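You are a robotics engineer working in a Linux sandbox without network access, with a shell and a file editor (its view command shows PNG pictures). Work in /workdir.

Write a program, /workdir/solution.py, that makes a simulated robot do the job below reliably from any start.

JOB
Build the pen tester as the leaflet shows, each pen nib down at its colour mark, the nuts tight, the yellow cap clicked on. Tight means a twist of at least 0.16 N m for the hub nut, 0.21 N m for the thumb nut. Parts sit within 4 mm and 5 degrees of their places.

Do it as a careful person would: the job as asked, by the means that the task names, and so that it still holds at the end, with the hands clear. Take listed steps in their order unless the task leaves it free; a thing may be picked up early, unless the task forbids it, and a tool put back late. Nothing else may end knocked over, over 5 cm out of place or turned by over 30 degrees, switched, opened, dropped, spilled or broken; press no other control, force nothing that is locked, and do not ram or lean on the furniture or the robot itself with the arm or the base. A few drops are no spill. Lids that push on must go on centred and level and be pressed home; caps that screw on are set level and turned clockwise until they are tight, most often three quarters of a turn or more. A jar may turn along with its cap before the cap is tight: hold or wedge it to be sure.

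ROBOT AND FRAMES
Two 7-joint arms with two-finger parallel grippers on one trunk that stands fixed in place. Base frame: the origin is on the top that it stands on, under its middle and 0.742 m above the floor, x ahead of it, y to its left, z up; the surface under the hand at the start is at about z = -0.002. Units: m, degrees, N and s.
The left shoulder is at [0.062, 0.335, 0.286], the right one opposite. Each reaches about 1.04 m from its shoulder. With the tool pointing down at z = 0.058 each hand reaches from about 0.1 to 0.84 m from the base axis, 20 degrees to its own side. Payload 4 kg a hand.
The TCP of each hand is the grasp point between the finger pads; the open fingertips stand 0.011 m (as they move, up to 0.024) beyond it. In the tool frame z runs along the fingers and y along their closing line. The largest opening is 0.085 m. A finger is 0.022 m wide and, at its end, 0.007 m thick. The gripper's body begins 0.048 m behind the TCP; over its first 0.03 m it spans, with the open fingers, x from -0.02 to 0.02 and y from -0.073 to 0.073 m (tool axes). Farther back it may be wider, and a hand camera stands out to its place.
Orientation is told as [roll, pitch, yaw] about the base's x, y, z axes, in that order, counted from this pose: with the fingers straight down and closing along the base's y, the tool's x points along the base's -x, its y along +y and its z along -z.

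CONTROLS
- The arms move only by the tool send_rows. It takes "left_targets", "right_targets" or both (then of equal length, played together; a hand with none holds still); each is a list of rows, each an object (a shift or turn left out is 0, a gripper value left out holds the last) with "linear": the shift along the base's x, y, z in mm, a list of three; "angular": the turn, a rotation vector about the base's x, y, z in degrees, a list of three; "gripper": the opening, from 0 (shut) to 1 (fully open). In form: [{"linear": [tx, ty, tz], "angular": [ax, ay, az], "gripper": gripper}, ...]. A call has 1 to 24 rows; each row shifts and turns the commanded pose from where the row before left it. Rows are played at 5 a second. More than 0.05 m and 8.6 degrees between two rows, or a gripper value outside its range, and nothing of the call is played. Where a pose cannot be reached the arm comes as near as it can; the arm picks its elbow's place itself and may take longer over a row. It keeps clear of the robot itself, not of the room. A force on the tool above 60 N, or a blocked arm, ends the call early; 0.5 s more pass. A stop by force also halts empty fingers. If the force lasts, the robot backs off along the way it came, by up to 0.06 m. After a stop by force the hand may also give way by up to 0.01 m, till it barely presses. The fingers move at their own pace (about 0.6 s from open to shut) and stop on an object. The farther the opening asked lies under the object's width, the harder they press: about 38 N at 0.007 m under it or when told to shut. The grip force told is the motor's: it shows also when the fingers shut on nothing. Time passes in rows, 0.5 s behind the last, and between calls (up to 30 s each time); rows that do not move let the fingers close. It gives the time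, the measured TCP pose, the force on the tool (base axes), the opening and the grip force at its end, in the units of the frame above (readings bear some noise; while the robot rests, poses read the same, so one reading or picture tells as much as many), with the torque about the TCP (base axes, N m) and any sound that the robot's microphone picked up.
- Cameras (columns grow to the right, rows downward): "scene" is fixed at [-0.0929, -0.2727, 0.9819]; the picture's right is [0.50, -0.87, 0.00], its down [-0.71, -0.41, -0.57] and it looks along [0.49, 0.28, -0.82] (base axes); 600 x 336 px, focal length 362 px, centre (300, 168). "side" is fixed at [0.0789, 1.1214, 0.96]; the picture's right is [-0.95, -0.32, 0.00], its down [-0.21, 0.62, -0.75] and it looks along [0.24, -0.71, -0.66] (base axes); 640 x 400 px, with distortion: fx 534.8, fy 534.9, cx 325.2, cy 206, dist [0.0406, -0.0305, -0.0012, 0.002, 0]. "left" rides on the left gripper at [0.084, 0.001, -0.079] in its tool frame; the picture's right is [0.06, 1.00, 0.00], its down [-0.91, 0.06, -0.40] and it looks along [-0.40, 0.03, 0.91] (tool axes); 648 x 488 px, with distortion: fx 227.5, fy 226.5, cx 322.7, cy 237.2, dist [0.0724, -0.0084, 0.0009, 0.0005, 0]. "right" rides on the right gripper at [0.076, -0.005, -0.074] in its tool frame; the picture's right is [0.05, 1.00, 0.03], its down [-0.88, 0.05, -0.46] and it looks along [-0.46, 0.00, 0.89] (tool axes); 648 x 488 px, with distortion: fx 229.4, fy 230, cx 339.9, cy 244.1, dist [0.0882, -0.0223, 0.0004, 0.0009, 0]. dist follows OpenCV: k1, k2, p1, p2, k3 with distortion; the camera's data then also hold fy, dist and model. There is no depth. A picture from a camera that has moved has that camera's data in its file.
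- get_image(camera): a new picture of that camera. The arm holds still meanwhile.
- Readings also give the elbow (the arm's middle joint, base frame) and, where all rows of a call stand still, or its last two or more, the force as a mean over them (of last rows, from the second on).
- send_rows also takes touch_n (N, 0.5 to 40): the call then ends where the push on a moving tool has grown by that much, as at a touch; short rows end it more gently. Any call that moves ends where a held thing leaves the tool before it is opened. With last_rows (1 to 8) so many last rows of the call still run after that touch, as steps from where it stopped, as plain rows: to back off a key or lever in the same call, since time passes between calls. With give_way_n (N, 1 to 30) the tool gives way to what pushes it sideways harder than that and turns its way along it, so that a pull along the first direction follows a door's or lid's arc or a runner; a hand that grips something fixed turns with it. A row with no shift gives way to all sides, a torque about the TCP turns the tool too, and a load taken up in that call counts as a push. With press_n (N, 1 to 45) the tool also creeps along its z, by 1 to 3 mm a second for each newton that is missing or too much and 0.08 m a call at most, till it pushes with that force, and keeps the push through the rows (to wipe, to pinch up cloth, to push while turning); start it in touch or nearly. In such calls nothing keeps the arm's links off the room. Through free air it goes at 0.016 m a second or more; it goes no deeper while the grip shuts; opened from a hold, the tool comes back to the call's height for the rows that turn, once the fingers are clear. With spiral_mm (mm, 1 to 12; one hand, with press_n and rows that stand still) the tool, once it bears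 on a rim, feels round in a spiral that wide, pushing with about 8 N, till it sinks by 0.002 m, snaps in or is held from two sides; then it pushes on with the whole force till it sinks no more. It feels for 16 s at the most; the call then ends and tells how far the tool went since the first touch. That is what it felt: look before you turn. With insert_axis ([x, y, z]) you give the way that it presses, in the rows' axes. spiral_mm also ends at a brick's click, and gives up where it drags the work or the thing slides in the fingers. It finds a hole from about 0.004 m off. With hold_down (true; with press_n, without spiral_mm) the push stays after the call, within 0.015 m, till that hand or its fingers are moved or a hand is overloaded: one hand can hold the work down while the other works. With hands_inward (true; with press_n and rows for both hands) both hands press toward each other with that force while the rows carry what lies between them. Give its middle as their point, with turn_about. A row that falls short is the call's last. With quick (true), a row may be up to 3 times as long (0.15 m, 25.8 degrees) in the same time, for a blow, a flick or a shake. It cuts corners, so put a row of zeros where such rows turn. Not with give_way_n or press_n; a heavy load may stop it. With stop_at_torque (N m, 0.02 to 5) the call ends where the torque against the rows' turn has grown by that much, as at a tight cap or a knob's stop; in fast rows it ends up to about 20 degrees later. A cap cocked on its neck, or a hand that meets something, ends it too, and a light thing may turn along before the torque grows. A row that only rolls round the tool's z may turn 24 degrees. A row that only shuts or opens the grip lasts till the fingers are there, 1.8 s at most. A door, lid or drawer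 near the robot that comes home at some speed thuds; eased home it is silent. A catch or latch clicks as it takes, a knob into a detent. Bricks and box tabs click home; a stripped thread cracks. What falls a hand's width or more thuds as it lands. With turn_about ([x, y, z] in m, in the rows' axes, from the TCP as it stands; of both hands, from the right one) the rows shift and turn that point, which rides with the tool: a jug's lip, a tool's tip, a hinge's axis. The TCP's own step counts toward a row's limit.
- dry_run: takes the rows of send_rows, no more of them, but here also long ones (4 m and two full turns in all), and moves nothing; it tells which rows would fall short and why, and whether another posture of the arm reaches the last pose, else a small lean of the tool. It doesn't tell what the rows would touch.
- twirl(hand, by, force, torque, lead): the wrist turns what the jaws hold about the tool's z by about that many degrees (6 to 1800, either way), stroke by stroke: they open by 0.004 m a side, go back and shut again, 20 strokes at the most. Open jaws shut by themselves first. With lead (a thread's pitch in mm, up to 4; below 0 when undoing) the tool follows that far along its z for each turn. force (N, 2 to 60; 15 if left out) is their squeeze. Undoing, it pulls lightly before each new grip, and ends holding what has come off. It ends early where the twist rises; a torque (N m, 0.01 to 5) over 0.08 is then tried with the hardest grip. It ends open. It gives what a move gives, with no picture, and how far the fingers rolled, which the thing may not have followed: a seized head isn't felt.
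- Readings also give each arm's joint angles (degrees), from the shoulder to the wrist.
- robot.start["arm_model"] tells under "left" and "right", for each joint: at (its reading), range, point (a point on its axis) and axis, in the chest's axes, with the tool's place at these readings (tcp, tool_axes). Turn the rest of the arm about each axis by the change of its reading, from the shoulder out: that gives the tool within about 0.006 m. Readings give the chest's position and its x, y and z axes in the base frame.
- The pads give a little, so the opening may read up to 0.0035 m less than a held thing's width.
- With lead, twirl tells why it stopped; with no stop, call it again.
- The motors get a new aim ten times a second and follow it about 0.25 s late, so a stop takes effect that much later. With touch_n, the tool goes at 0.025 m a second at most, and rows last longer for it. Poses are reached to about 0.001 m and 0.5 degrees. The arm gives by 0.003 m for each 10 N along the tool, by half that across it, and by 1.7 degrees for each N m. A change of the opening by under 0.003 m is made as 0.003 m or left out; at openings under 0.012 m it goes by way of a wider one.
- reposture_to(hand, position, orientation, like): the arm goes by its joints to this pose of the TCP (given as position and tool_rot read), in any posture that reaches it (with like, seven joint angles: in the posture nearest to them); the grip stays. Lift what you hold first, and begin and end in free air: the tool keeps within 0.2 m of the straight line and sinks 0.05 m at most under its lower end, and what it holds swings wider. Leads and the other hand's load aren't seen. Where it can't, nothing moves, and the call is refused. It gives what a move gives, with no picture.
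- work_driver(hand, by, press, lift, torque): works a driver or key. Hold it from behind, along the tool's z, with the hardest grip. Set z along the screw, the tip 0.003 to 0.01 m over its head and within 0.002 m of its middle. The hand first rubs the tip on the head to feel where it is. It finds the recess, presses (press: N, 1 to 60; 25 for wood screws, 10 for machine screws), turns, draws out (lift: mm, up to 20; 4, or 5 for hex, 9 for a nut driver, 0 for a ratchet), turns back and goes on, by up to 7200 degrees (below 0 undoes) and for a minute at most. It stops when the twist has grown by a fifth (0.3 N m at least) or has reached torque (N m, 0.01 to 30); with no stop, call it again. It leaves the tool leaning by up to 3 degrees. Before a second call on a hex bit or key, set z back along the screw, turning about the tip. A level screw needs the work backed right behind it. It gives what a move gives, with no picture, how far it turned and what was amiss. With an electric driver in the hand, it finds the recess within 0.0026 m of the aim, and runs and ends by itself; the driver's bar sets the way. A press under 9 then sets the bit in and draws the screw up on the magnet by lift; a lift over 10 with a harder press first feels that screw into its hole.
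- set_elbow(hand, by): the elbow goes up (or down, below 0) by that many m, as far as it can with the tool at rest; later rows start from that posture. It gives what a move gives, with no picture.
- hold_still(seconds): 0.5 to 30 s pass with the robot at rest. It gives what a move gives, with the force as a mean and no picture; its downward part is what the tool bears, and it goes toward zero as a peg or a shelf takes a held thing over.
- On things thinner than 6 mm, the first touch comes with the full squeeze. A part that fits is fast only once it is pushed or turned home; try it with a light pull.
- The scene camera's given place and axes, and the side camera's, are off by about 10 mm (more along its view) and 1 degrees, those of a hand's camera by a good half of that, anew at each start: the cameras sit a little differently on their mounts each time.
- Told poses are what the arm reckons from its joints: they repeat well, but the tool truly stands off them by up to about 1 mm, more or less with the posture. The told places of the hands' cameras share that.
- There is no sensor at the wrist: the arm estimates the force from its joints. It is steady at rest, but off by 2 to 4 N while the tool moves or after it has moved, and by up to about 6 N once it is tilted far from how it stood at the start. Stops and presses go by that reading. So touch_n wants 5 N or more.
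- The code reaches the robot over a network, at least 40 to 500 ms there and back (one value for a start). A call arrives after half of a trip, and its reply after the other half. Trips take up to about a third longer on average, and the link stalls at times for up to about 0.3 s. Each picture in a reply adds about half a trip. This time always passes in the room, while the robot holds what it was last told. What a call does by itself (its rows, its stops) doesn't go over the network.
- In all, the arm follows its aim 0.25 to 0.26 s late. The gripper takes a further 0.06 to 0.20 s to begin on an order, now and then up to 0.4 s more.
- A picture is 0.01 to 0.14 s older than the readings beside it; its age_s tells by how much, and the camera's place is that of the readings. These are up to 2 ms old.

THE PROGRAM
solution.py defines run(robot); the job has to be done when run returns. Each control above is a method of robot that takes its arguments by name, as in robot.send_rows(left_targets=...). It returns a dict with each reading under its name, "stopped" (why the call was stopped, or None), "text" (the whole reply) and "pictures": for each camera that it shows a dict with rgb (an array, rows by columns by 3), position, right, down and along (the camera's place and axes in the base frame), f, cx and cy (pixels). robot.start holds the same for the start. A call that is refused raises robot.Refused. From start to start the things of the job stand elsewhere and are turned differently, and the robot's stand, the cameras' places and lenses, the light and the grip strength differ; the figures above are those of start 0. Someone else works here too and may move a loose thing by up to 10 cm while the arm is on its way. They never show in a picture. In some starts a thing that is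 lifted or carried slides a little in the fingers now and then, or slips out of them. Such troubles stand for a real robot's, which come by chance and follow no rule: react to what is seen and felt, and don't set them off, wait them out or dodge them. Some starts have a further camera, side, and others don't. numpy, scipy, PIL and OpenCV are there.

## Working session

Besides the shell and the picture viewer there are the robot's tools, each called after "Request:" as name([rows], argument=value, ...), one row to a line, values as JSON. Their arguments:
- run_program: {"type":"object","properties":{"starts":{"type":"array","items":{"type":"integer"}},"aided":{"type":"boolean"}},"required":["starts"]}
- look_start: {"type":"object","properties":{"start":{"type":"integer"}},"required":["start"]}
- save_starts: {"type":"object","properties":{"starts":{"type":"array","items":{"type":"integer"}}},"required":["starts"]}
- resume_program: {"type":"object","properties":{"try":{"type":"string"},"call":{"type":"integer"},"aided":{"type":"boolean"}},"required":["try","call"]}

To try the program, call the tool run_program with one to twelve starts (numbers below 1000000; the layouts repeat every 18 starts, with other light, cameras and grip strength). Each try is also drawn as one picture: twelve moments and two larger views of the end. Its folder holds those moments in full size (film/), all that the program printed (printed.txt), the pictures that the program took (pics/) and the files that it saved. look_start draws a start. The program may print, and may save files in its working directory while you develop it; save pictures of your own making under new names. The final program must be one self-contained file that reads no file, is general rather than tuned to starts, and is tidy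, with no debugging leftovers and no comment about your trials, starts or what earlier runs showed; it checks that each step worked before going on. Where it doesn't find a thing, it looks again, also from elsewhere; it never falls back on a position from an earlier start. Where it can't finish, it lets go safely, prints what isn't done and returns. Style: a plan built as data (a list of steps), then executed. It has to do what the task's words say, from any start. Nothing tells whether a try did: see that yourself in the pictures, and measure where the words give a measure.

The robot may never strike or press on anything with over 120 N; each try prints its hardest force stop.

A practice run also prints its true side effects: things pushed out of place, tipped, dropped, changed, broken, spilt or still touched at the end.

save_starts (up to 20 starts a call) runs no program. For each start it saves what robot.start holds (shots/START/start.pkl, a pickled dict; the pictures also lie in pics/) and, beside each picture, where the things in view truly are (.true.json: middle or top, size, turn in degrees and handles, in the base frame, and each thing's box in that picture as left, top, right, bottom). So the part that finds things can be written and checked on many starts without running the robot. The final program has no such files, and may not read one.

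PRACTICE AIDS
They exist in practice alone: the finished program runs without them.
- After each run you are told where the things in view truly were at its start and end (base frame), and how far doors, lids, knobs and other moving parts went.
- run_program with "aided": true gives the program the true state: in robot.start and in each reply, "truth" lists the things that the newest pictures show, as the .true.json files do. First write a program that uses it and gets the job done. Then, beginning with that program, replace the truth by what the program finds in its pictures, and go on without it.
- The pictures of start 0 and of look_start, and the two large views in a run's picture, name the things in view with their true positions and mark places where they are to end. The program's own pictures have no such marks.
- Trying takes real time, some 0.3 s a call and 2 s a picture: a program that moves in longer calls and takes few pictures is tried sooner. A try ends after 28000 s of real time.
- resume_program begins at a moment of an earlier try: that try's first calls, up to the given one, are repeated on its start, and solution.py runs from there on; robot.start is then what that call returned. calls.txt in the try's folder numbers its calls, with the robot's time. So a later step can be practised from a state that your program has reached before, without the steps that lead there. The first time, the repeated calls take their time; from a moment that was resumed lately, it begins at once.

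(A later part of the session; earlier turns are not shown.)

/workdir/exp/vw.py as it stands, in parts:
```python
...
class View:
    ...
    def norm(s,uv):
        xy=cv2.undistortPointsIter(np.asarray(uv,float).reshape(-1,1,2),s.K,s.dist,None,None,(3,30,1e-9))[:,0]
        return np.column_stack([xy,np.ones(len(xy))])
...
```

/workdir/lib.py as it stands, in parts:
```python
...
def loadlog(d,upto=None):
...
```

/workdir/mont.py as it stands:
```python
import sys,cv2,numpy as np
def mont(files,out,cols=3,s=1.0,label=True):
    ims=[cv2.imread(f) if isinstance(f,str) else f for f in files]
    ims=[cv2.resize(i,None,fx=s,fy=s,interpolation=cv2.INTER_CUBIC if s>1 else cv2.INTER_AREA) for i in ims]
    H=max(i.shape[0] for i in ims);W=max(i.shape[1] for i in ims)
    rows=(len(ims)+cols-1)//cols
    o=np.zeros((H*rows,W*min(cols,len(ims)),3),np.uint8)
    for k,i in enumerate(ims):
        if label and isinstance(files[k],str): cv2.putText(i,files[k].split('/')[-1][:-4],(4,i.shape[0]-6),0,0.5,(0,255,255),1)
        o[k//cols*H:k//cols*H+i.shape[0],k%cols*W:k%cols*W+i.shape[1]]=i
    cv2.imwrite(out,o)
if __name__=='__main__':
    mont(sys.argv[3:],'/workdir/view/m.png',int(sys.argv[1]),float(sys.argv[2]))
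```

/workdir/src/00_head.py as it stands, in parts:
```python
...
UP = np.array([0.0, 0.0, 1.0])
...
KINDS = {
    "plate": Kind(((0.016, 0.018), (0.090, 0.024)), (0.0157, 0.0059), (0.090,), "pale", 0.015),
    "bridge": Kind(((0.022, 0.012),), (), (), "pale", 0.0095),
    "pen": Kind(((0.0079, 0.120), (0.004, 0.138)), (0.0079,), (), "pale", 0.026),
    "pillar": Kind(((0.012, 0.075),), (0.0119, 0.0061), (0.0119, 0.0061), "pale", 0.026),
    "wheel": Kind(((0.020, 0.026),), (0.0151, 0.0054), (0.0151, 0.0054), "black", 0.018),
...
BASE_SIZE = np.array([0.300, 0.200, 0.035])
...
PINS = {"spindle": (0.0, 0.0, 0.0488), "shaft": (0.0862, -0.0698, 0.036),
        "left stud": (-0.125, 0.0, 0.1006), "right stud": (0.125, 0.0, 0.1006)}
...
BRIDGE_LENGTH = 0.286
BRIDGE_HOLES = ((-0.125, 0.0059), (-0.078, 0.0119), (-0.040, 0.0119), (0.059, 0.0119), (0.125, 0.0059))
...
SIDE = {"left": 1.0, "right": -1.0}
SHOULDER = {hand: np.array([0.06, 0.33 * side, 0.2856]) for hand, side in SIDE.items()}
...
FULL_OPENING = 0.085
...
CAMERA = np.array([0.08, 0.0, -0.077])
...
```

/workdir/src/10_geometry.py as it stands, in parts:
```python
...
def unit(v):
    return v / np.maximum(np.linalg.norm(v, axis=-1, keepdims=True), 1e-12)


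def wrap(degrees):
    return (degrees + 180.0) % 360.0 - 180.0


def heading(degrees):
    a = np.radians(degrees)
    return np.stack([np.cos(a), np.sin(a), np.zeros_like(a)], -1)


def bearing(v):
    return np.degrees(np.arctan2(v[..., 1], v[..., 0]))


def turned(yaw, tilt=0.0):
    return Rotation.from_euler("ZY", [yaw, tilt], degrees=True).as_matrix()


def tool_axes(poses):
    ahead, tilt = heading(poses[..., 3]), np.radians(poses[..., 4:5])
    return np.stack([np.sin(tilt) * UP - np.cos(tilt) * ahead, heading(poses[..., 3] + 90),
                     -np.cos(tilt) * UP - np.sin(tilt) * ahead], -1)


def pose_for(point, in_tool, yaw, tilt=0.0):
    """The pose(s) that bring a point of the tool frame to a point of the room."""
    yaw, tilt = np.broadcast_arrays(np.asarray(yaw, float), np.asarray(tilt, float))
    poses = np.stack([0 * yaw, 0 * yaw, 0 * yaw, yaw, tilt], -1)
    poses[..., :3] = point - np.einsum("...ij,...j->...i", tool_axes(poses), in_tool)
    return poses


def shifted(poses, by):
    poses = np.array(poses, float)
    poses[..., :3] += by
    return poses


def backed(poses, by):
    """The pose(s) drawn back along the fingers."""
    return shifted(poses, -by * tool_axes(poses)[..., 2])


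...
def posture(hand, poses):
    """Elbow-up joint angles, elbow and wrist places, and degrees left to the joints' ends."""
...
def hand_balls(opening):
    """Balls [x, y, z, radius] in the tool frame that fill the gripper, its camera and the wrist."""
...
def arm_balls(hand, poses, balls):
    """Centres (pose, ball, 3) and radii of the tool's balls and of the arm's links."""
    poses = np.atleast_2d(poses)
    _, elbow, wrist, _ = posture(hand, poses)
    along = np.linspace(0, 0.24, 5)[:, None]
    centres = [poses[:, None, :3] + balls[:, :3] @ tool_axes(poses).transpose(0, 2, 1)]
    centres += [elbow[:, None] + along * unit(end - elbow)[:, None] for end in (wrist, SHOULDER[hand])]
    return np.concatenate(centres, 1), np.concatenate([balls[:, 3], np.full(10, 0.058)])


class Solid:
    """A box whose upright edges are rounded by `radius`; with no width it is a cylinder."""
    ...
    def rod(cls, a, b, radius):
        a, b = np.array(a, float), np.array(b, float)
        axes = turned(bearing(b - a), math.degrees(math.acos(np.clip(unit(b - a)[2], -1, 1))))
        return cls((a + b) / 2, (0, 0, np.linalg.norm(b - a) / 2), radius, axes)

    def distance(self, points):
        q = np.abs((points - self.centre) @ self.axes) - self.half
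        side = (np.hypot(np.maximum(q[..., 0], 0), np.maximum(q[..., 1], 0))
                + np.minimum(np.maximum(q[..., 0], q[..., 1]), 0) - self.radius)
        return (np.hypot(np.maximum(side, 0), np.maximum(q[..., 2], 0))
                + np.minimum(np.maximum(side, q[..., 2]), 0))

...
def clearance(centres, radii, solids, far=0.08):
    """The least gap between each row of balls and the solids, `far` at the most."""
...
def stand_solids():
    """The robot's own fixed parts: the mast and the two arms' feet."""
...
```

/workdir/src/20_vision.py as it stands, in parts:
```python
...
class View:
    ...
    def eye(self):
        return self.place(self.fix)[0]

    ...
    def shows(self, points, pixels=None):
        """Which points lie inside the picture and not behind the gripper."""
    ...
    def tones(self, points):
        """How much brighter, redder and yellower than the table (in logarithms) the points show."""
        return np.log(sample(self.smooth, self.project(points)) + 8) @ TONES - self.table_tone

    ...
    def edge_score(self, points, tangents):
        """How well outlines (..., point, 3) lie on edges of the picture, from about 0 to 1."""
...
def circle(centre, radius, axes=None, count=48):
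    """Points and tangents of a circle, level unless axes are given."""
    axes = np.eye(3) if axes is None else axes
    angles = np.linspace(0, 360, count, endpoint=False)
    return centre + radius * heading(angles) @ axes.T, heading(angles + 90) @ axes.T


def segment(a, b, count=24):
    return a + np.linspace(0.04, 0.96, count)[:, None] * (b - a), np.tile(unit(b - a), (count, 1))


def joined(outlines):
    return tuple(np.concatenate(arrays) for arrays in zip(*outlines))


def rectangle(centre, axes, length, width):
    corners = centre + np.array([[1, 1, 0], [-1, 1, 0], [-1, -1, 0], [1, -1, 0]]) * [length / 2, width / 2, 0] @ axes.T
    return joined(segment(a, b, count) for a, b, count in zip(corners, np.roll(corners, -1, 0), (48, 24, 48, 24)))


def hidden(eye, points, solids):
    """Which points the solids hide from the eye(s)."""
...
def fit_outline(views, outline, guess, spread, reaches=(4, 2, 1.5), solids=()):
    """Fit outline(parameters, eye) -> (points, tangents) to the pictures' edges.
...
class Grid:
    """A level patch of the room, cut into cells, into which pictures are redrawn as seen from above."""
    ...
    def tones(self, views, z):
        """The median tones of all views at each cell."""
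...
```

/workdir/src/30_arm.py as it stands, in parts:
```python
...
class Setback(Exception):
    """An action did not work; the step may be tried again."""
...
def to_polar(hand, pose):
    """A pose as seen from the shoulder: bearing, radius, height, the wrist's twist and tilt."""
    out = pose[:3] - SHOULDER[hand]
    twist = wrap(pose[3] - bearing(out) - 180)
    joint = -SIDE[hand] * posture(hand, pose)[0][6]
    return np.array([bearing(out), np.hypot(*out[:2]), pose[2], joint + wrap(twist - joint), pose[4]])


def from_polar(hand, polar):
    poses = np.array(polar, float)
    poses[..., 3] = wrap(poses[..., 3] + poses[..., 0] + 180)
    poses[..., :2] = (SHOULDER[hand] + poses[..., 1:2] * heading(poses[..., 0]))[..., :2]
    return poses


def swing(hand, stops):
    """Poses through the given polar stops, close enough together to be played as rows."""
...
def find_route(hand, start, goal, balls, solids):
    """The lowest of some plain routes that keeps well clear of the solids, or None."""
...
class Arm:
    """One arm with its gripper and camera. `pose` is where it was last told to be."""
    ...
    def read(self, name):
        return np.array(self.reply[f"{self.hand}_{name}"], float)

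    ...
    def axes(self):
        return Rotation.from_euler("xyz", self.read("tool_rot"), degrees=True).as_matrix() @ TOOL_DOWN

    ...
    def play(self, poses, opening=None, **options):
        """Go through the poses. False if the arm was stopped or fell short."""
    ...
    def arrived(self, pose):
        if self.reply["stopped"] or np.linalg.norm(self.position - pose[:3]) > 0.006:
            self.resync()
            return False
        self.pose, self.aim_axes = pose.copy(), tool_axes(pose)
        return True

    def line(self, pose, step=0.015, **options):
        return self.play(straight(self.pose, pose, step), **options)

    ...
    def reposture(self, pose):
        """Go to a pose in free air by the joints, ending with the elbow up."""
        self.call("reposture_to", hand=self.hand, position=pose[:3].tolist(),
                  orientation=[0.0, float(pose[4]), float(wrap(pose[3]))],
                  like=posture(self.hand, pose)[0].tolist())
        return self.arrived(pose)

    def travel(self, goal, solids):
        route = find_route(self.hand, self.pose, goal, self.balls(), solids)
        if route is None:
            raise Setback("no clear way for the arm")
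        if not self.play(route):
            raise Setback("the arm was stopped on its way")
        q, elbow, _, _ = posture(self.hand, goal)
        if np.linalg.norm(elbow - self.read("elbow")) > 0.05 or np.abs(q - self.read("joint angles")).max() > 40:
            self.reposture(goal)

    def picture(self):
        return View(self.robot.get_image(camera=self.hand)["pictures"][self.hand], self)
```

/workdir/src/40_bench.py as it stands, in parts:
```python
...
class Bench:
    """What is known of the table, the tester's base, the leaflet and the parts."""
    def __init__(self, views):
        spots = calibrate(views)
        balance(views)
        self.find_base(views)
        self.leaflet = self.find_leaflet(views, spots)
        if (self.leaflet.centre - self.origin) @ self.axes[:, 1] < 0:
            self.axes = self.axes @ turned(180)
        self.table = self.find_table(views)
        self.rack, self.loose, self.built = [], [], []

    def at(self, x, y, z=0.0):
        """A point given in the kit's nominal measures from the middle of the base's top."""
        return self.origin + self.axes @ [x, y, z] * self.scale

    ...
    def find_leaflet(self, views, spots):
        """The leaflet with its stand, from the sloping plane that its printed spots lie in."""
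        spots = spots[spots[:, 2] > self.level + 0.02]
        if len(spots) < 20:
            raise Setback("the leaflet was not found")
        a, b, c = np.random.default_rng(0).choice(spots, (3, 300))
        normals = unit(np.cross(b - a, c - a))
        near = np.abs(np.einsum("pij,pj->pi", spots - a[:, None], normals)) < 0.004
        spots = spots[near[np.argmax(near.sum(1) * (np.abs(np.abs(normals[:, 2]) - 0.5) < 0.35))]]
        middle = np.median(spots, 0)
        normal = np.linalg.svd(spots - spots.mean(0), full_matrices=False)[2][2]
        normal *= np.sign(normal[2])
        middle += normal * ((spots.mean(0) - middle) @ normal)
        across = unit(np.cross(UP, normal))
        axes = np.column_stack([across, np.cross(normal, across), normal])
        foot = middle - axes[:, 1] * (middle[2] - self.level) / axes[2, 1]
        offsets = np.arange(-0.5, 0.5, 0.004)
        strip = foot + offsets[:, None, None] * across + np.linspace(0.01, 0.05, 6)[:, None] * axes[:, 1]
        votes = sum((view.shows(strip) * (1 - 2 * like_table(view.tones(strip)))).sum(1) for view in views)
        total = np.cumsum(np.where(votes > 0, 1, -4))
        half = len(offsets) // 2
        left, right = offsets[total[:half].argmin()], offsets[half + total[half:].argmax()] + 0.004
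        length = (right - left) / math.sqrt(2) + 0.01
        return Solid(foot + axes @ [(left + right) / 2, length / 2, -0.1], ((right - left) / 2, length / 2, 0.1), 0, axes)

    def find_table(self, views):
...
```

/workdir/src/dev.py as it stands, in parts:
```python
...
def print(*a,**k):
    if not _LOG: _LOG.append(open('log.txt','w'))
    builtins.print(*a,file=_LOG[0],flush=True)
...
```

View /workdir/view/m.png

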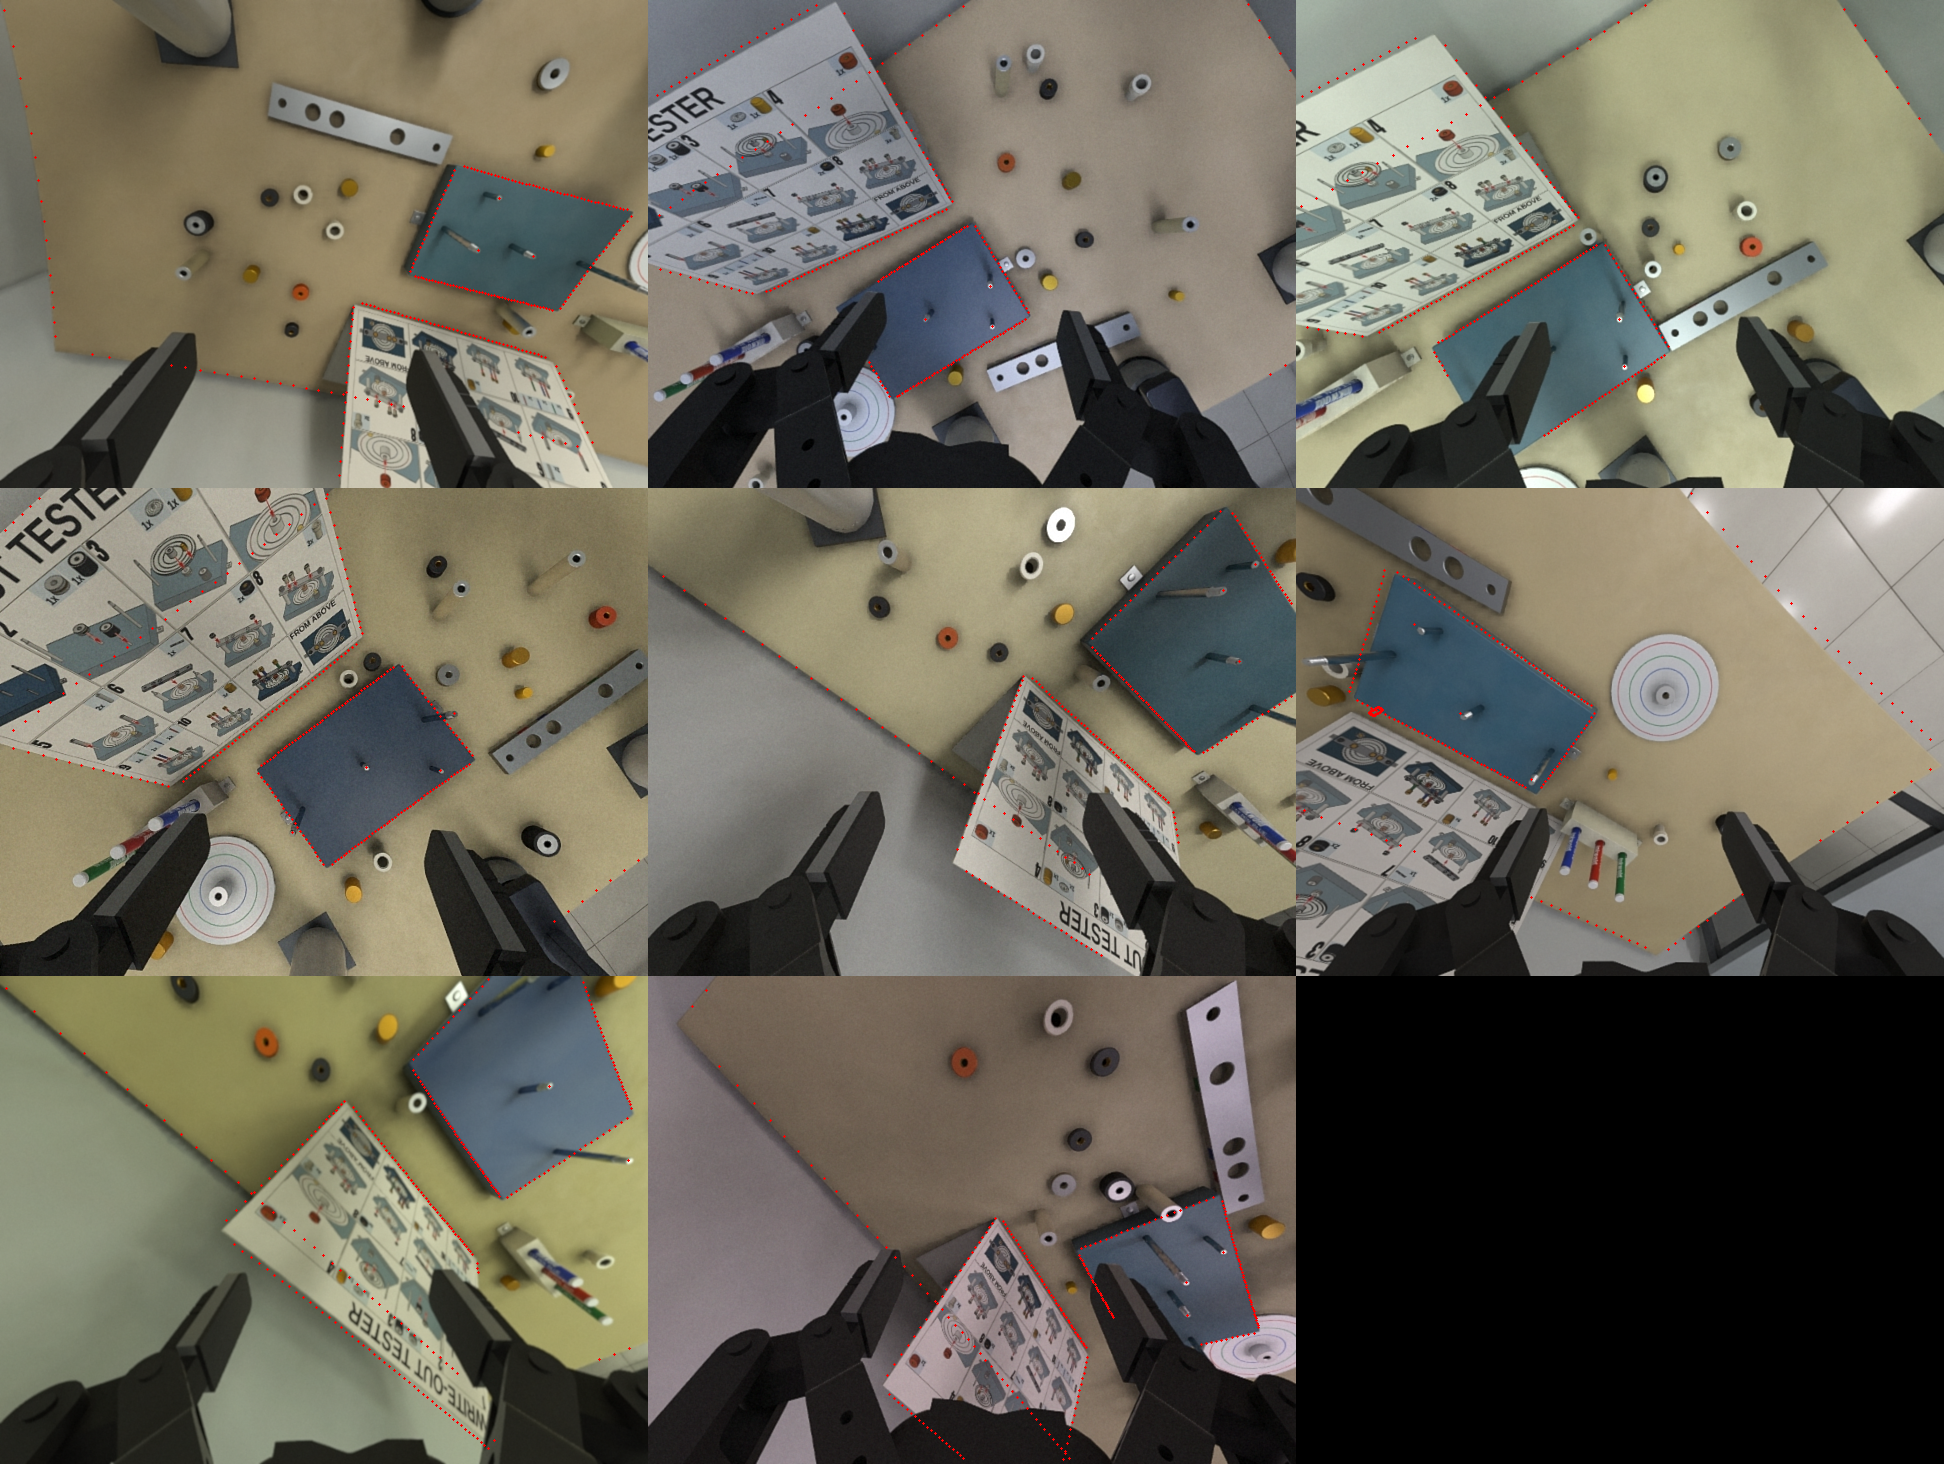

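```bash
cd /workdir; grep -B2 -A1 set_elbow runs/005_start3/log.txt runs/005_start3/printed.txt | cut -c1-260 | sed 's/runs[^ ]*//'; python3 - <<'E'
from lib import *
for d in ('008_start3','010_start3'):
  L=pickle.load(open(f'runs/{d}/log.pkl','rb'))[:118]; o=[]
  for n,k,r in L[1:]:
    if n=='get_image': continue
    h=k.get('hand') or list(k)[0].split('_')[0]
    if n=='send_rows' and len(k[h+'_targets'])<8: continue
    a=Arm(types.SimpleNamespace(start=r),h); q,e,w,_=posture(h,a.pose); P=to_polar(h,a.pose)
    o.append(f"{h[0]}{'R' if n[0]=='r' else ''} b{P[0]:.0f} r{P[1]*100:.0f} t{P[3]:.0f} d{(a.read('elbow')-e)@heading(P[0]+90)*100:.0f}")
  print(' | '.join(o))
E
```

```text
  #39 t90.5 l 14 [ 16.5 378.    0. ]   -> [0.2721, 0.5124, 0.3587] [-0.2, -0.5, -140.0] F[3.0, -1.5, -0.8] M0.02 w0.0851 g0.0 q[0, -6, 36, 102, 4, 84, -4] 
  -4.  -0. 101.   0.  83.  -0.] [ 0.0183 -0.0278  0.0012]
  #40 t91.5 l set_elbow   {'by': 0.1} -> [0.2725, 0.5121, 0.3587] [-0.2, -0.5, -140.1] F[3.0, -1.3, -0.6] M0.02 w0.0851 g0.1 q[0, -6, 36, 102, 4, 84, -4] 
  -4.  -0. 101.   0.  83.  -0.] [ 0.0183 -0.0278  0.0012]
  #41 t94.1 l 9 [168.5 141.4 -60. ]   -> [0.4412, 0.6539, 0.2983] [-0.2, -0.4, -140.1] F[0.7, -1.6, -1.2] M0.08 w0.0851 g0.0 q[-18, 30, 39, 73, -18, 83, 16] 
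  27.   0.  73.   0.  81.  -0.] [-0.0566  0.051   0.013 ]
  #42 t95.5 l set_elbow   {'by': 0.1} -> [0.4412, 0.6535, 0.2984] [-0.2, -0.3, -140.1] F[0.8, -1.0, -0.9] M-0.04 w0.0851 g0.0 q[-21, 29, 33, 73, -15, 82, 13] 
  27.   0.  73.   0.  81.  -0.] [-0.0456  0.0432  0.0083]
l b45 r31 t-46 d1 | l b82 r29 t3 d2 | r b-48 r33 t49 d-0 | r b-82 r29 t-3 d-1 | r b14 r42 t-2 d-5 | r b43 r45 t-43 d-4 | r b65 r64 t-48 d-4 | r b66 r64 t-48 d-4 | r b40 r42 t38 d-9 | r b53 r44 t77 d-14 | rR b53 r44 t77 d-0 | r b69 r53 t78 d-2 | r b69 r53 t78 d-2 | r b-12 r30 t35 d1 | r b-82 r29 t-3 d-5 | rR b-82 r29 t-3 d-1 | l b49 r25 t131 d-4 | l b-15 r28 t133 d0 | l b-16 r28 t133 d0 | l b82 r29 t3 d2 | lR b82 r29 t3 d1 | r b51 r30 t-72 d-8 | r b51 r67 t-72 d-7 | rR b51 r67 t-71 d-1 | r b69 r53 t-72 d-2 | r b11 r32 t-131 d4 | rR b11 r37 t-131 d-0 | r b65 r64 t-128 d-3 | r b65 r64 t-168 d4 | r b66 r64 t-168 d5 | r b-4 r48 t-91 d5 | r b-76 r31 t-10 d-1 | rR b-82 r29 t-3 d-1 | l b-4 r42 t-19 d7 | l b-49 r35 t-31 d11 | lR b-49 r35 t-30 d1 | l b12 r28 t-35 d0 | l b12 r28 t-35 d-4 | l b82 r29 t3 d4 | lR b82 r29 t3 d1 | r b2 r44 t-70 d-3 | r b42 r52 t-102 d-5
r b-4 r48 t10 d4 | r b-76 r31 t-2 d-1 | rR b-82 r29 t-3 d-1 | l b-3 r43 t-64 d7 | l b-66 r52 t-114 d16 | lR b-66 r52 t-114 d1 | l b-39 r33 t-114 d0 | l b-39 r33 t120 d-10 | l b-39 r33 t-2 d-3 | l b-39 r33 t15 d-4 | l b-39 r33 t-10 d-3 | l b-39 r33 t-33 d-2 | l b-39 r33 t-57 d-1 | l b-66 r61 t-114 d3 | l b-27 r30 t-115 d1 | l b-27 r30 t-115 d1 | l b55 r52 t-103 d-7 | lR b63 r53 t-103 d1 | l b63 r27 t-103 d1 | l b46 r47 t76 d-1 | l b38 r56 t162 d-6 | lR b38 r56 t162 d-0 | l b2 r27 t125 d1 | l b2 r27 t125 d3 | l b29 r45 t-53 d9 | l b37 r50 t-107 d13 | lR b37 r50 t-107 d1 | l b-28 r30 t-105 d1 | l b-28 r30 t-105 d4 | l b25 r44 t-125 d5 | l b-7 r27 t-126 d-1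 | l b-7 r27 t-126 d2 | l b31 r47 t-101 d3 | l b2 r27 t-105 d-1 | l b2 r27 t-104 d2grep: runs/005_start3/log.txt: No such file or directory
```

```bash
cd /workdir; cat > src/35_part.py <<'E'
# ---------------------------------------------------------------------------
# Parts
# ---------------------------------------------------------------------------

def colour_is(tones, colour):
    """Which tones are nearer to this colour than to any other."""
    gaps = np.linalg.norm((tones[..., None, :] - np.array(list(COLOURS.values()))) * [0.5, 1, 0.7], axis=-1)
    return gaps.argmin(-1) == list(COLOURS).index(colour)


class Part:
    """A part of the kit. `top` is the middle of its top face and its z axis points out of that face."""

    def __init__(self, kind, scale, top, axes, colour=None):
        self.kind, self.scale, self.shape = kind, scale, KINDS[kind]
        self.top, self.axes = np.array(top, float), np.array(axes, float)
        self.colour = colour or self.shape.colour
        radii, ends = scale * np.array(self.shape.body).T
        self.sections = list(zip(radii, [0.0, *ends], ends))
        self.radius, self.height = radii[0], ends[-1]

    def put(self, top, axes):
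        return Part(self.kind, self.scale, top, axes, self.colour)

    def moved(self, shift, turn=(0.0, 0.0, 0.0)):
        return self.put(self.top + shift, cv2.Rodrigues(np.array(turn, float))[0] @ self.axes)

    def below(self, depth):
        return self.top - depth * self.axes[:, 2]

    @property
    def middle(self):
        return self.below(self.height / 2)

    @property
    def lean(self):
        return math.degrees(math.acos(np.clip(self.axes[2, 2], -1, 1)))

    @property
    def lies(self):
        return 30 < self.lean < 150

    def solids(self, margin=0.0):
        if self.kind == "bridge":
            half = np.array([BRIDGE_LENGTH * self.scale / 2, self.radius, self.height / 2])
            return [Solid(self.middle, half + margin, 0, self.axes)]
        return [Solid(self.below((a + b) / 2), (0, 0, (b - a) / 2 + margin), radius + margin, self.axes)
                for radius, a, b in self.sections]

    def balls(self):
        """Balls [x, y, z, radius] along the part's edges."""
        if self.kind == "bridge":
            points = rectangle(self.middle, self.axes, BRIDGE_LENGTH * self.scale - 0.01, 2 * self.radius - 0.01)[0]
            return np.column_stack([points, np.full(len(points), self.height / 2)])[::3]
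        points = np.concatenate([circle(self.below(depth), radius - 0.003, self.axes, 4 + int(radius / 0.004))[0]
                                 for radius, a, b in self.sections for depth in np.arange(b - 0.003, a, -0.02)])
        return np.column_stack([points, np.full(len(points), 0.003)])

    def face(self, upper=True):
        """The edges on its top or its bottom face."""
        centre = self.below(0.0 if upper else self.height)
        if self.kind == "bridge":
            holes = [circle(centre + x * self.scale * self.axes[:, 0], radius * self.scale, self.axes, 24)
                     for x, radius in BRIDGE_HOLES]
            return joined([rectangle(centre, self.axes, BRIDGE_LENGTH * self.scale, 2 * self.radius), *holes])
        return joined(circle(centre, radius * self.scale, self.axes, count)
                      for radius, count in zip(self.shape.top if upper else self.shape.bottom, (48, 32)))

    def sides(self, eye):
        """The edges of its round body: each section's two flanks as seen from the eye, and its rims."""
        edges, axis = [], self.axes[:, 2]
        toward = eye - self.top - axis * ((eye - self.top) @ axis)
        for radius, a, b in self.sections:
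            near = min(0.95, radius / max(np.linalg.norm(toward), 1e-6))
            for side in (-1, 1):
                out = radius * (near * unit(toward) + side * math.sqrt(1 - near ** 2) * np.cross(axis, unit(toward)))
                edges.append(segment(self.below(a) + out, self.below(b) + out, 2 + int((b - a) / 0.002)))
            if b < self.height:
                edges.append(circle(self.below(b), radius, self.axes, 32))
        return joined(edges)

    def outline(self, eye, whole):
        """Edges to look for: those of the whole part, or just the clear ones on its upper side."""
        if whole and self.kind not in ("bridge", "plate"):
            return joined([self.face(True), self.face(False), self.sides(eye)])
        if self.kind == "plate":
            radius, depth, _ = self.sections[1]
            return joined([self.face(True), circle(self.below(depth), radius, self.axes, 96)])
        return self.face(self.axes[2, 2] > 0)

    def skin(self):
        """Points of its surface that show its colour."""
        radius, _, end = self.sections[0]
        if self.kind == "bridge":
            return rectangle(self.top, self.axes, BRIDGE_LENGTH * self.scale - 0.01, 2 * radius - 0.01)[0]
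        rings = [(radius, share * end) for share in (0.15, 0.3, 0.45, 0.85)]
        if self.kind != "pen":
            rings += [(0.88 * radius, 0.0), (0.88 * self.sections[-1][0], self.height)]
        return np.concatenate([circle(self.below(depth), r, self.axes, 16)[0] for r, depth in rings])

    def in_sight(self, view, whole, solids=()):
        points, tangents = self.outline(view.eye, whole)
        free = ~hidden(view.eye, points, [*solids, *self.solids(-0.0004)])
        return points[free], tangents[free]

    def best_views(self, views, solids=(), count=3):
        """The nearest views that have it in plain sight."""
        spots = self.middle + 0.5 * (self.skin() - self.middle) if self.lies else self.face(self.lean < 90)[0][::4]
        good = [view for view in sorted(views, key=lambda view: np.linalg.norm(view.eye - self.middle))
                if view.shows(spots).mean() > 0.6]
        return list(itertools.islice((v for v in good if hidden(v.eye, spots, solids).mean() < 0.4), count))

    def nudged(self, views, reach, step, solids=()):
        """The edge score and the part at the level shift within `reach` that suits the pictures best."""
        shifts = Grid((0, 0), (reach, reach), step).cells(0.0).reshape(-1, 3)
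        score = np.zeros(len(shifts))
        for view in views:
            points, tangents = self.in_sight(view, self.lies, solids)
            if len(points) > 8:
                score += view.edge_score(points[::2] + shifts[:, None], tangents[::2]) / len(views)
        return score.max(), self.moved(shifts[score.argmax()])

    def fitted(self, views, spread, frame=np.eye(3), whole=None, solids=(), reaches=(3, 2, 1.5, 1)):
        """The part laid onto the pictures' edges; `spread` limits its shifts and turns along the frame's axes."""
        whole = self.lies if whole is None else whole
        change, quality = fit_outline(
            views, lambda p, eye: self.moved(frame @ p[:3], frame @ p[3:]).outline(eye, whole),
            np.zeros(6), np.maximum(spread, 1e-7), reaches, [*solids, *self.solids(-0.0004)])
        return self.moved(frame @ change[:3], frame @ change[3:]), quality

    def likeness(self, view, solids=()):
        """How surely the picture shows this part just here, from about 0 to 1."""
        points, tangents = self.in_sight(view, self.lies, solids)
        skin = self.skin()
        skin = skin[view.shows(skin) & ~hidden(view.eye, skin, [*solids, *self.solids(-0.0004)])]
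        if len(points) < 8 or len(skin) < 4:
            return 0.0
        return view.edge_score(points, tangents) * min(1.0, 2 * colour_is(view.tones(skin), self.colour).mean())
E
cat >> src/00_head.py <<'E'
# Brightness, redness and yellowness against the table.
COLOURS = {"pale": (0.0, -0.05, -0.1), "black": (-1.2, -0.05, -0.2), "yellow": (-0.35, 0.2, 1.0),
           "orange": (-0.5, 0.65, 0.5), "red": (-0.7, 1.1, 0.4), "green": (-0.6, -0.85, -0.1),
           "blue": (-0.5, -0.3, -1.2), "teal": (-0.6, -0.35, -0.6)}
E
python3 - <<'E'
p='src/30_arm.py'; s=open(p).read()
a=s.index("    def travel"); b=s.index("    def picture")
s=s[:a]+'''    def follow(self, route, solids, opening=None):
        """Go along a route. Twisting the wrist swings the elbow out, so it is put back where there is room."""
        twists = np.array([to_polar(self.hand, pose)[3] for pose in (self.pose, *route)])
        turned_by = np.cumsum(np.abs(np.diff(twists)))
        legs = math.ceil(turned_by[-1] / 150 + 1e-6)
        for leg in np.split(route, np.searchsorted(turned_by, np.arange(1, legs) * turned_by[-1] / legs)):
            if not self.play(leg, opening):
                raise Setback("the arm was stopped on its way")
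            q, elbow, _, _ = posture(self.hand, self.pose)
            astray = np.linalg.norm(elbow - self.read("elbow")) > 0.07 or np.abs(q - self.read("joint angles")).max() > 50
            if astray and clearance(*arm_balls(self.hand, self.pose, self.balls()), solids)[0] > 0.03:
                self.reposture(self.pose)

'''+s[b:]
s=s.replace('''        return self.arrived(pose)

    def follow''','''        if not self.arrived(pose):
            raise Setback("the arm was stopped on its way")

    def follow''')
open(p,'w').write(s)
p='src/10_geometry.py'; s=open(p).read()
s=s.replace("np.full(10, 0.058)","np.tile(np.linspace(0.1, 0.058, 5), 2)")
open(p,'w').write(s)
p='src/40_bench.py'; s=open(p).read()
s=s.replace('''        return Solid(foot + axes @ [(left + right) / 2, length / 2, -0.1], ((right - left) / 2, length / 2, 0.1), 0, axes)
''','''        if not 0.2 < length < 0.45:
            raise Setback("the leaflet's outline is unclear")
        return [Solid(foot + axes @ [(left + right) / 2, length / 2, -depth * length / 2],
                      ((right - left) / 2, share * length / 2, depth * length / 2), 0, axes)
                for share, depth in ((1.0, 0.2), (0.75, 0.5), (0.4, 0.85))]
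''').replace("self.leaflet.centre","self.leaflet[0].centre")
s+='''
    def pins(self):
        return [Solid.rod(self.at(x, y), self.at(x, y, z), 0.0045 * self.scale) for x, y, z in PINS.values()]

    def fixtures(self):
        """All that stays where it is. Walls are taken to stand behind the table and near its ends."""
        (length, depth, _), centre = self.table.half, self.table.centre
        walls = [Solid(centre + self.axes @ place, (1, 1, 2), 0, self.axes)
                 for place in ((0, depth + 1.005, 0), (length + 1.2, 0, 0), (-length - 1.2, 0, 0))]
        base = [Solid(self.at(0, 0, -BASE_SIZE[2] / 2), BASE_SIZE * self.scale / 2, 0, self.axes),
                Solid(self.at(0, 0, -BASE_SIZE[2]), (BASE_SIZE[0] * self.scale / 2 + 0.024, 0.012, 0.007), 0, self.axes)]
        return walls + base + self.pins() + self.leaflet + self.rack + stand_solids()

    def solids(self, *left_out):
        return self.fixtures() + [solid for part in self.loose + self.built if part not in left_out
                                  for solid in part.solids()]

    def ground(self, height=0.0):
        return Solid((0, 0, self.level + height - 1), (3, 3, 1))

    def free_cells(self, step=0.04):
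        """Places on the table that no fixture covers and that an arm may reach."""
        cells = Grid(self.table.centre, self.table.half[:2], step, self.axes).cells(self.level + 0.015).reshape(-1, 3)
        reach = np.min([np.linalg.norm((cells - shoulder)[:, :2], axis=1) for shoulder in SHOULDER.values()], 0)
        return cells[(self.table.distance(cells - 0.1 * UP) < -0.01) & (reach < 0.82)
                     & (np.min([solid.distance(cells) for solid in self.fixtures()], 0) > 0.012)]
'''
open(p,'w').write(s)
E
cat > src/50_crew.py <<'E'
# ---------------------------------------------------------------------------
# Both arms at the bench: getting about and looking
# ---------------------------------------------------------------------------

def effort(arm, poses):
    """Roughly the seconds that the arm needs to get to each pose."""
    here = posture(arm.hand, arm.pose)[0]
    return np.abs(posture(arm.hand, poses)[0] - here).max(-1) / 40


class Crew:
    """The two arms. One works while the other waits out of its way."""

    def __init__(self, robot):
        self.arms = sorted((Arm(robot, hand) for hand in SIDE), key=lambda arm: SIDE[arm.hand] * arm.pose[1])
        self.active, self.bench, self.surveyed = None, None, False

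    def other(self, arm):
        return self.arms[arm is self.arms[0]]

    def body(self, arm):
        _, elbow, wrist, _ = posture(arm.hand, arm.pose)
        return [Solid.rod(SHOULDER[arm.hand], elbow, 0.07), Solid.rod(elbow, wrist, 0.07),
                Solid.rod(backed(arm.pose, 0.37)[:3], backed(arm.pose, -0.03)[:3], 0.11)]

    def room(self, *left_out):
        """What an arm keeps away from; till the parts are found, all that is lower than a standing pen."""
        return self.bench.solids(*left_out) + [self.bench.ground(0.0 if self.surveyed else 0.16)]

    def use(self, arm):
        """Make room for this arm by drawing the other one back to its own side."""
        idle = self.other(arm)
        if self.active is not arm:
            twist = np.clip(to_polar(idle.hand, idle.pose)[3], -100, 100)
            rests = from_polar(idle.hand, [(SIDE[idle.hand] * out, radius, 0.37, turn, 0)
                                           for out in (75, 100, 50, 125, 25, 0, -20)
                                           for turn in (twist, 0) for radius in (0.25, 0.22)])
            self.travel(idle, rests[self.gaps(idle, rests, idle.balls(), self.room()) > 0.045])
        self.active = arm

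    def gaps(self, arm, poses, balls, solids):
        """The clearance at each pose, or -1 where the joints cannot take it."""
        gaps = np.full(len(poses), -1.0)
        able = posture(arm.hand, poses)[3] > 0
        if able.any():
            gaps[able] = clearance(*arm_balls(arm.hand, poses[able], balls), solids)
        return gaps

    def travel(self, arm, goals, opening=None):
        """Go to the first of these poses that has a clear route."""
        solids = self.room() + self.body(self.other(arm))
        balls = arm.balls() if opening is None else np.concatenate([arm.balls(), hand_balls(opening)])
        for goal in goals[:6]:
            route = find_route(arm.hand, arm.pose, goal, balls, solids)
            if route is not None:
                return arm.follow(route, solids, opening)
        raise Setback("there is no clear way for the arm")

    def look_round(self, station):
        """Pictures from high up near the robot, while each hand turns and nods on the spot."""
        def pose(arm, twist, tilt):
            centre = station * np.array([1, SIDE[arm.hand], 1])
            return pose_for(centre, [0, 0, -0.15], wrap(bearing(centre - SHOULDER[arm.hand]) + 180 + twist), tilt)

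        views, ends = [], {}
        for arm in self.arms:
            if arm.pose[2] < 0.35:
                arm.line(shifted(arm.pose, (0.36 - arm.pose[2]) * UP), 0.03)
            twist = to_polar(arm.hand, arm.pose)[3]
            ends[arm] = math.copysign(140, twist)
            stops = np.array([to_polar(arm.hand, on) for on in np.linspace(arm.pose, pose(arm, ends[arm], 0), 5)])
            stops[:, 3] = np.linspace(twist, ends[arm], 5)
            arm.follow(swing(arm.hand, stops), [])
        for arm in self.arms:
            views.append(arm.picture())
            for twist, tilt in zip(np.linspace(ends[arm], -ends[arm], 7)[1:], (24, -12, 24, -12, 24, 0)):
                arm.follow(swing(arm.hand, [to_polar(arm.hand, p) for p in (arm.pose, pose(arm, twist, tilt))]), [])
                views.append(arm.picture())
        return views

    def look_at(self, point, distance, side=UP, earlier=()):
        """A picture of the point from about that far and that side, from elsewhere than the earlier views."""
        yaws, tilts = (a.ravel() for a in np.meshgrid(np.arange(0, 360, 15), (-30, -15, 0, 15, 30, 45)))
        poses = np.concatenate([pose_for(point, CAMERA + far * distance * turned(0, off)[:, 2], yaws, tilts)
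                                for off in (5, -15) for far in (1.0, 1.3)])
        eyes = poses[:, :3] + tool_axes(poses) @ CAMERA
        cost = 8 * np.linalg.norm(unit(eyes - point) - unit(side), axis=1) + 20 * np.linalg.norm(eyes - point, axis=1)
        for view in earlier:
            cost += 60 * np.maximum(0, 0.35 * distance - np.linalg.norm(eyes - view.eye, axis=1))
        cost += 20 * hidden(eyes, point, [s for s in self.bench.solids() if s.distance(point) > 0.002])
        costs = np.array([np.where(self.gaps(arm, poses, arm.balls(), self.room()) > 0.035,
                                   cost + effort(arm, poses) + 6 * (arm is not self.active), np.inf)
                          for arm in self.arms])
        best = costs.min(1).argmin()
        if np.isinf(costs[best].min()):
            raise Setback("no hand gets a view of that place")
        self.use(self.arms[best])
        order = np.argsort(costs[best])[:np.isfinite(costs[best]).sum()]
        self.travel(self.active, poses[order[::3]], FULL_OPENING)
        return self.active.picture()

    def tour(self, cells, distance, times=2):
        """Yield pictures until each of the cells has been seen from close by so many times."""
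        seen, views = np.zeros(len(cells)), []
        near = np.linalg.norm(cells[:, None] - cells, axis=-1) < 0.6 * distance
        while (seen < times).any():
            gain = near @ np.maximum(times - seen, 0) * (seen < times)
            place = (self.active or self.arms[0]).pose[:3]
            target = np.argmax(np.sqrt(gain) / (0.2 + np.linalg.norm((cells - place)[:, :2], axis=1)) ** 1.5)
            try:
                views.append(self.look_at(cells[target], distance, earlier=views))
            except Setback:
                seen += np.linalg.norm(cells - cells[target], axis=1) < 0.08
                continue
            view = views[-1]
            seen += ((view.shows(cells) & ~hidden(view.eye, cells, self.bench.solids())
                      & (np.linalg.norm(cells - view.eye, axis=1) < 1.5 * distance))
                     | (np.linalg.norm(cells - cells[target], axis=1) < 0.06))
            yield view
E
cat > exp/e10.py <<'E'
def run(robot):
    c=Crew(robot); V=c.look_round([0.29,0.17,0.51]); b=c.bench=Bench(V)
    for v in c.tour(b.free_cells(),0.33): V.append(v)
    W=[]
    for p in ('left stud','spindle','right stud'):
        W.append(c.look_at(b.at(*PINS[p][:2],0.1),0.17,earlier=W))
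E
cat > fake.py <<'E'
"""Kinematic stand-in for planning checks: replays pictures by nearest pose."""
from lib import *
class Fake:
    class Refused(Exception): pass
    def __init__(s,d):
        s.log=pickle.load(open(f'/workdir/runs/{d}/log.pkl','rb')); s.start=s.log[0][2]; s.s=dict(s.start); s.t=0; s.pics=[l for l in s.log if l[0]=='get_image']; s.np=0
    def upd(s,h):
        r=s.s[h+'_tool_rot']; q,e,_,sl=posture(h,np.array([*s.s[h+'_position'],r[2],r[1]])); s.s[h+'_joint angles']=q; s.s[h+'_elbow']=e; s.s['stopped']=None; s.s['t']=s.t
    def send_rows(s,**k):
        for h in SIDE:
            for r in k.get(h+'_targets',[]):
                assert np.linalg.norm(r.get('linear',[0]))<=50
                s.s[h+'_position']=np.array(s.s[h+'_position'])+np.array(r.get('linear',[0,0,0]))/1000
                s.s[h+'_tool_rot']=(Rotation.from_rotvec(r.get('angular',[0,0,0]),degrees=True)*Rotation.from_euler('xyz',s.s[h+'_tool_rot'],degrees=True)).as_euler('xyz',degrees=True)
                if 'gripper' in r: s.s[h+'_grip_width']=r['gripper']*.085
                s.t+=.2
            s.upd(h)
        s.t+=.8; return dict(s.s)
    def get_image(s,camera):
        s.np+=1
        if s.np<=14: return s.pics[s.np-1][2]
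        a=Arm(types.SimpleNamespace(start=s.start),camera); b=Arm(types.SimpleNamespace(start=s.s),camera); p=dict(s.start['pictures'][camera]); R=b.axes@a.axes.T
        p['position']=b.position+R@(p['position']-a.position)
        for n in('right','down','along'): p[n]=R@p[n]
        return {'pictures':{camera:p}}
if __name__=='__main__':
  for d in ['011_start18','011_start20','011_start34']:
    f=Fake(d); c=Crew(f); c.look_round([0.29,0.17,0.51]); b=c.bench=Bench(loadlog(d)); t=time.time(); print(d,f.t)
    print(' '.join(f"{v.hand[0]}{v.eye[0]:.2f},{v.eye[1]:.2f},{c.active.pose[4]:.0f}@{f.t:.0f}" for v in c.tour(b.free_cells(),0.33)),time.time()-t)
E
python3 fake.py
```

```text
011_start18 34.99999999999997
l0.24,0.16,15@41 l0.23,0.04,30@43 l0.13,-0.10,15@47 l0.10,-0.06,-15@50 l0.23,-0.21,-15@56 l0.35,-0.36,15@65 l0.44,-0.34,15@67 l0.46,-0.40,30@68 r0.56,-0.54,15@83 r0.01,-0.43,0@90 r-0.01,-0.48,15@92 r0.23,0.41,30@108 r0.24,0.29,30@110 r0.54,0.29,45@113 r0.62,0.22,45@115 l0.66,0.55,15@129 l0.64,0.64,15@131 l0.33,0.71,15@134 l0.27,0.81,15@136 l0.78,0.31,0@142 l0.46,0.07,15@145 l0.02,-0.05,30@149 1.413315773010254
011_start20 34.39999999999997
r0.29,-0.19,15@41 r0.27,-0.06,30@43 r0.08,0.08,0@47 r0.08,0.06,-15@49 r0.32,0.24,-30@56 r0.20,0.41,30@70 r0.40,0.41,45@72 l0.56,0.64,15@89 l0.50,0.73,0@91 l0.34,0.90,15@94 l0.18,0.91,15@96 l0.14,1.00,15@98 l0.12,0.68,15@101 l0.55,0.11,15@108 l0.50,0.21,15@110 l0.62,-0.01,15@115 l0.61,-0.25,15@118 l0.51,-0.23,15@120 l0.16,-0.36,30@124 l0.25,-0.30,45@126 r-0.04,-0.40,0@147 r-0.02,-0.37,-15@149 r0.01,-0.08,30@157 r0.01,-0.11,30@159 l0.68,0.63,15@169 l-0.02,0.44,15@179 r0.65,-0.38,0@186 1.888221263885498
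011_start34 34.19999999999997
r0.29,-0.18,15@41 r0.30,-0.13,15@43 r0.08,0.09,0@46 r0.01,0.19,-15@50 r-0.10,-0.14,15@56 r0.00,-0.18,0@59 r0.17,-0.37,15@66 r0.20,-0.38,15@68 r0.56,0.29,15@77 r0.53,0.26,15@79 r0.47,0.38,45@82 r0.32,0.38,30@84 r0.17,0.35,15@87 l0.57,0.69,15@98 l0.60,0.72,15@100 l0.74,0.46,15@103 l0.82,0.37,15@105 l0.62,0.81,30@109 l-0.04,0.36,0@120 l-0.32,-0.00,15@138 l-0.35,0.03,15@140 r-0.19,-0.36,15@155 4.764880895614624
```

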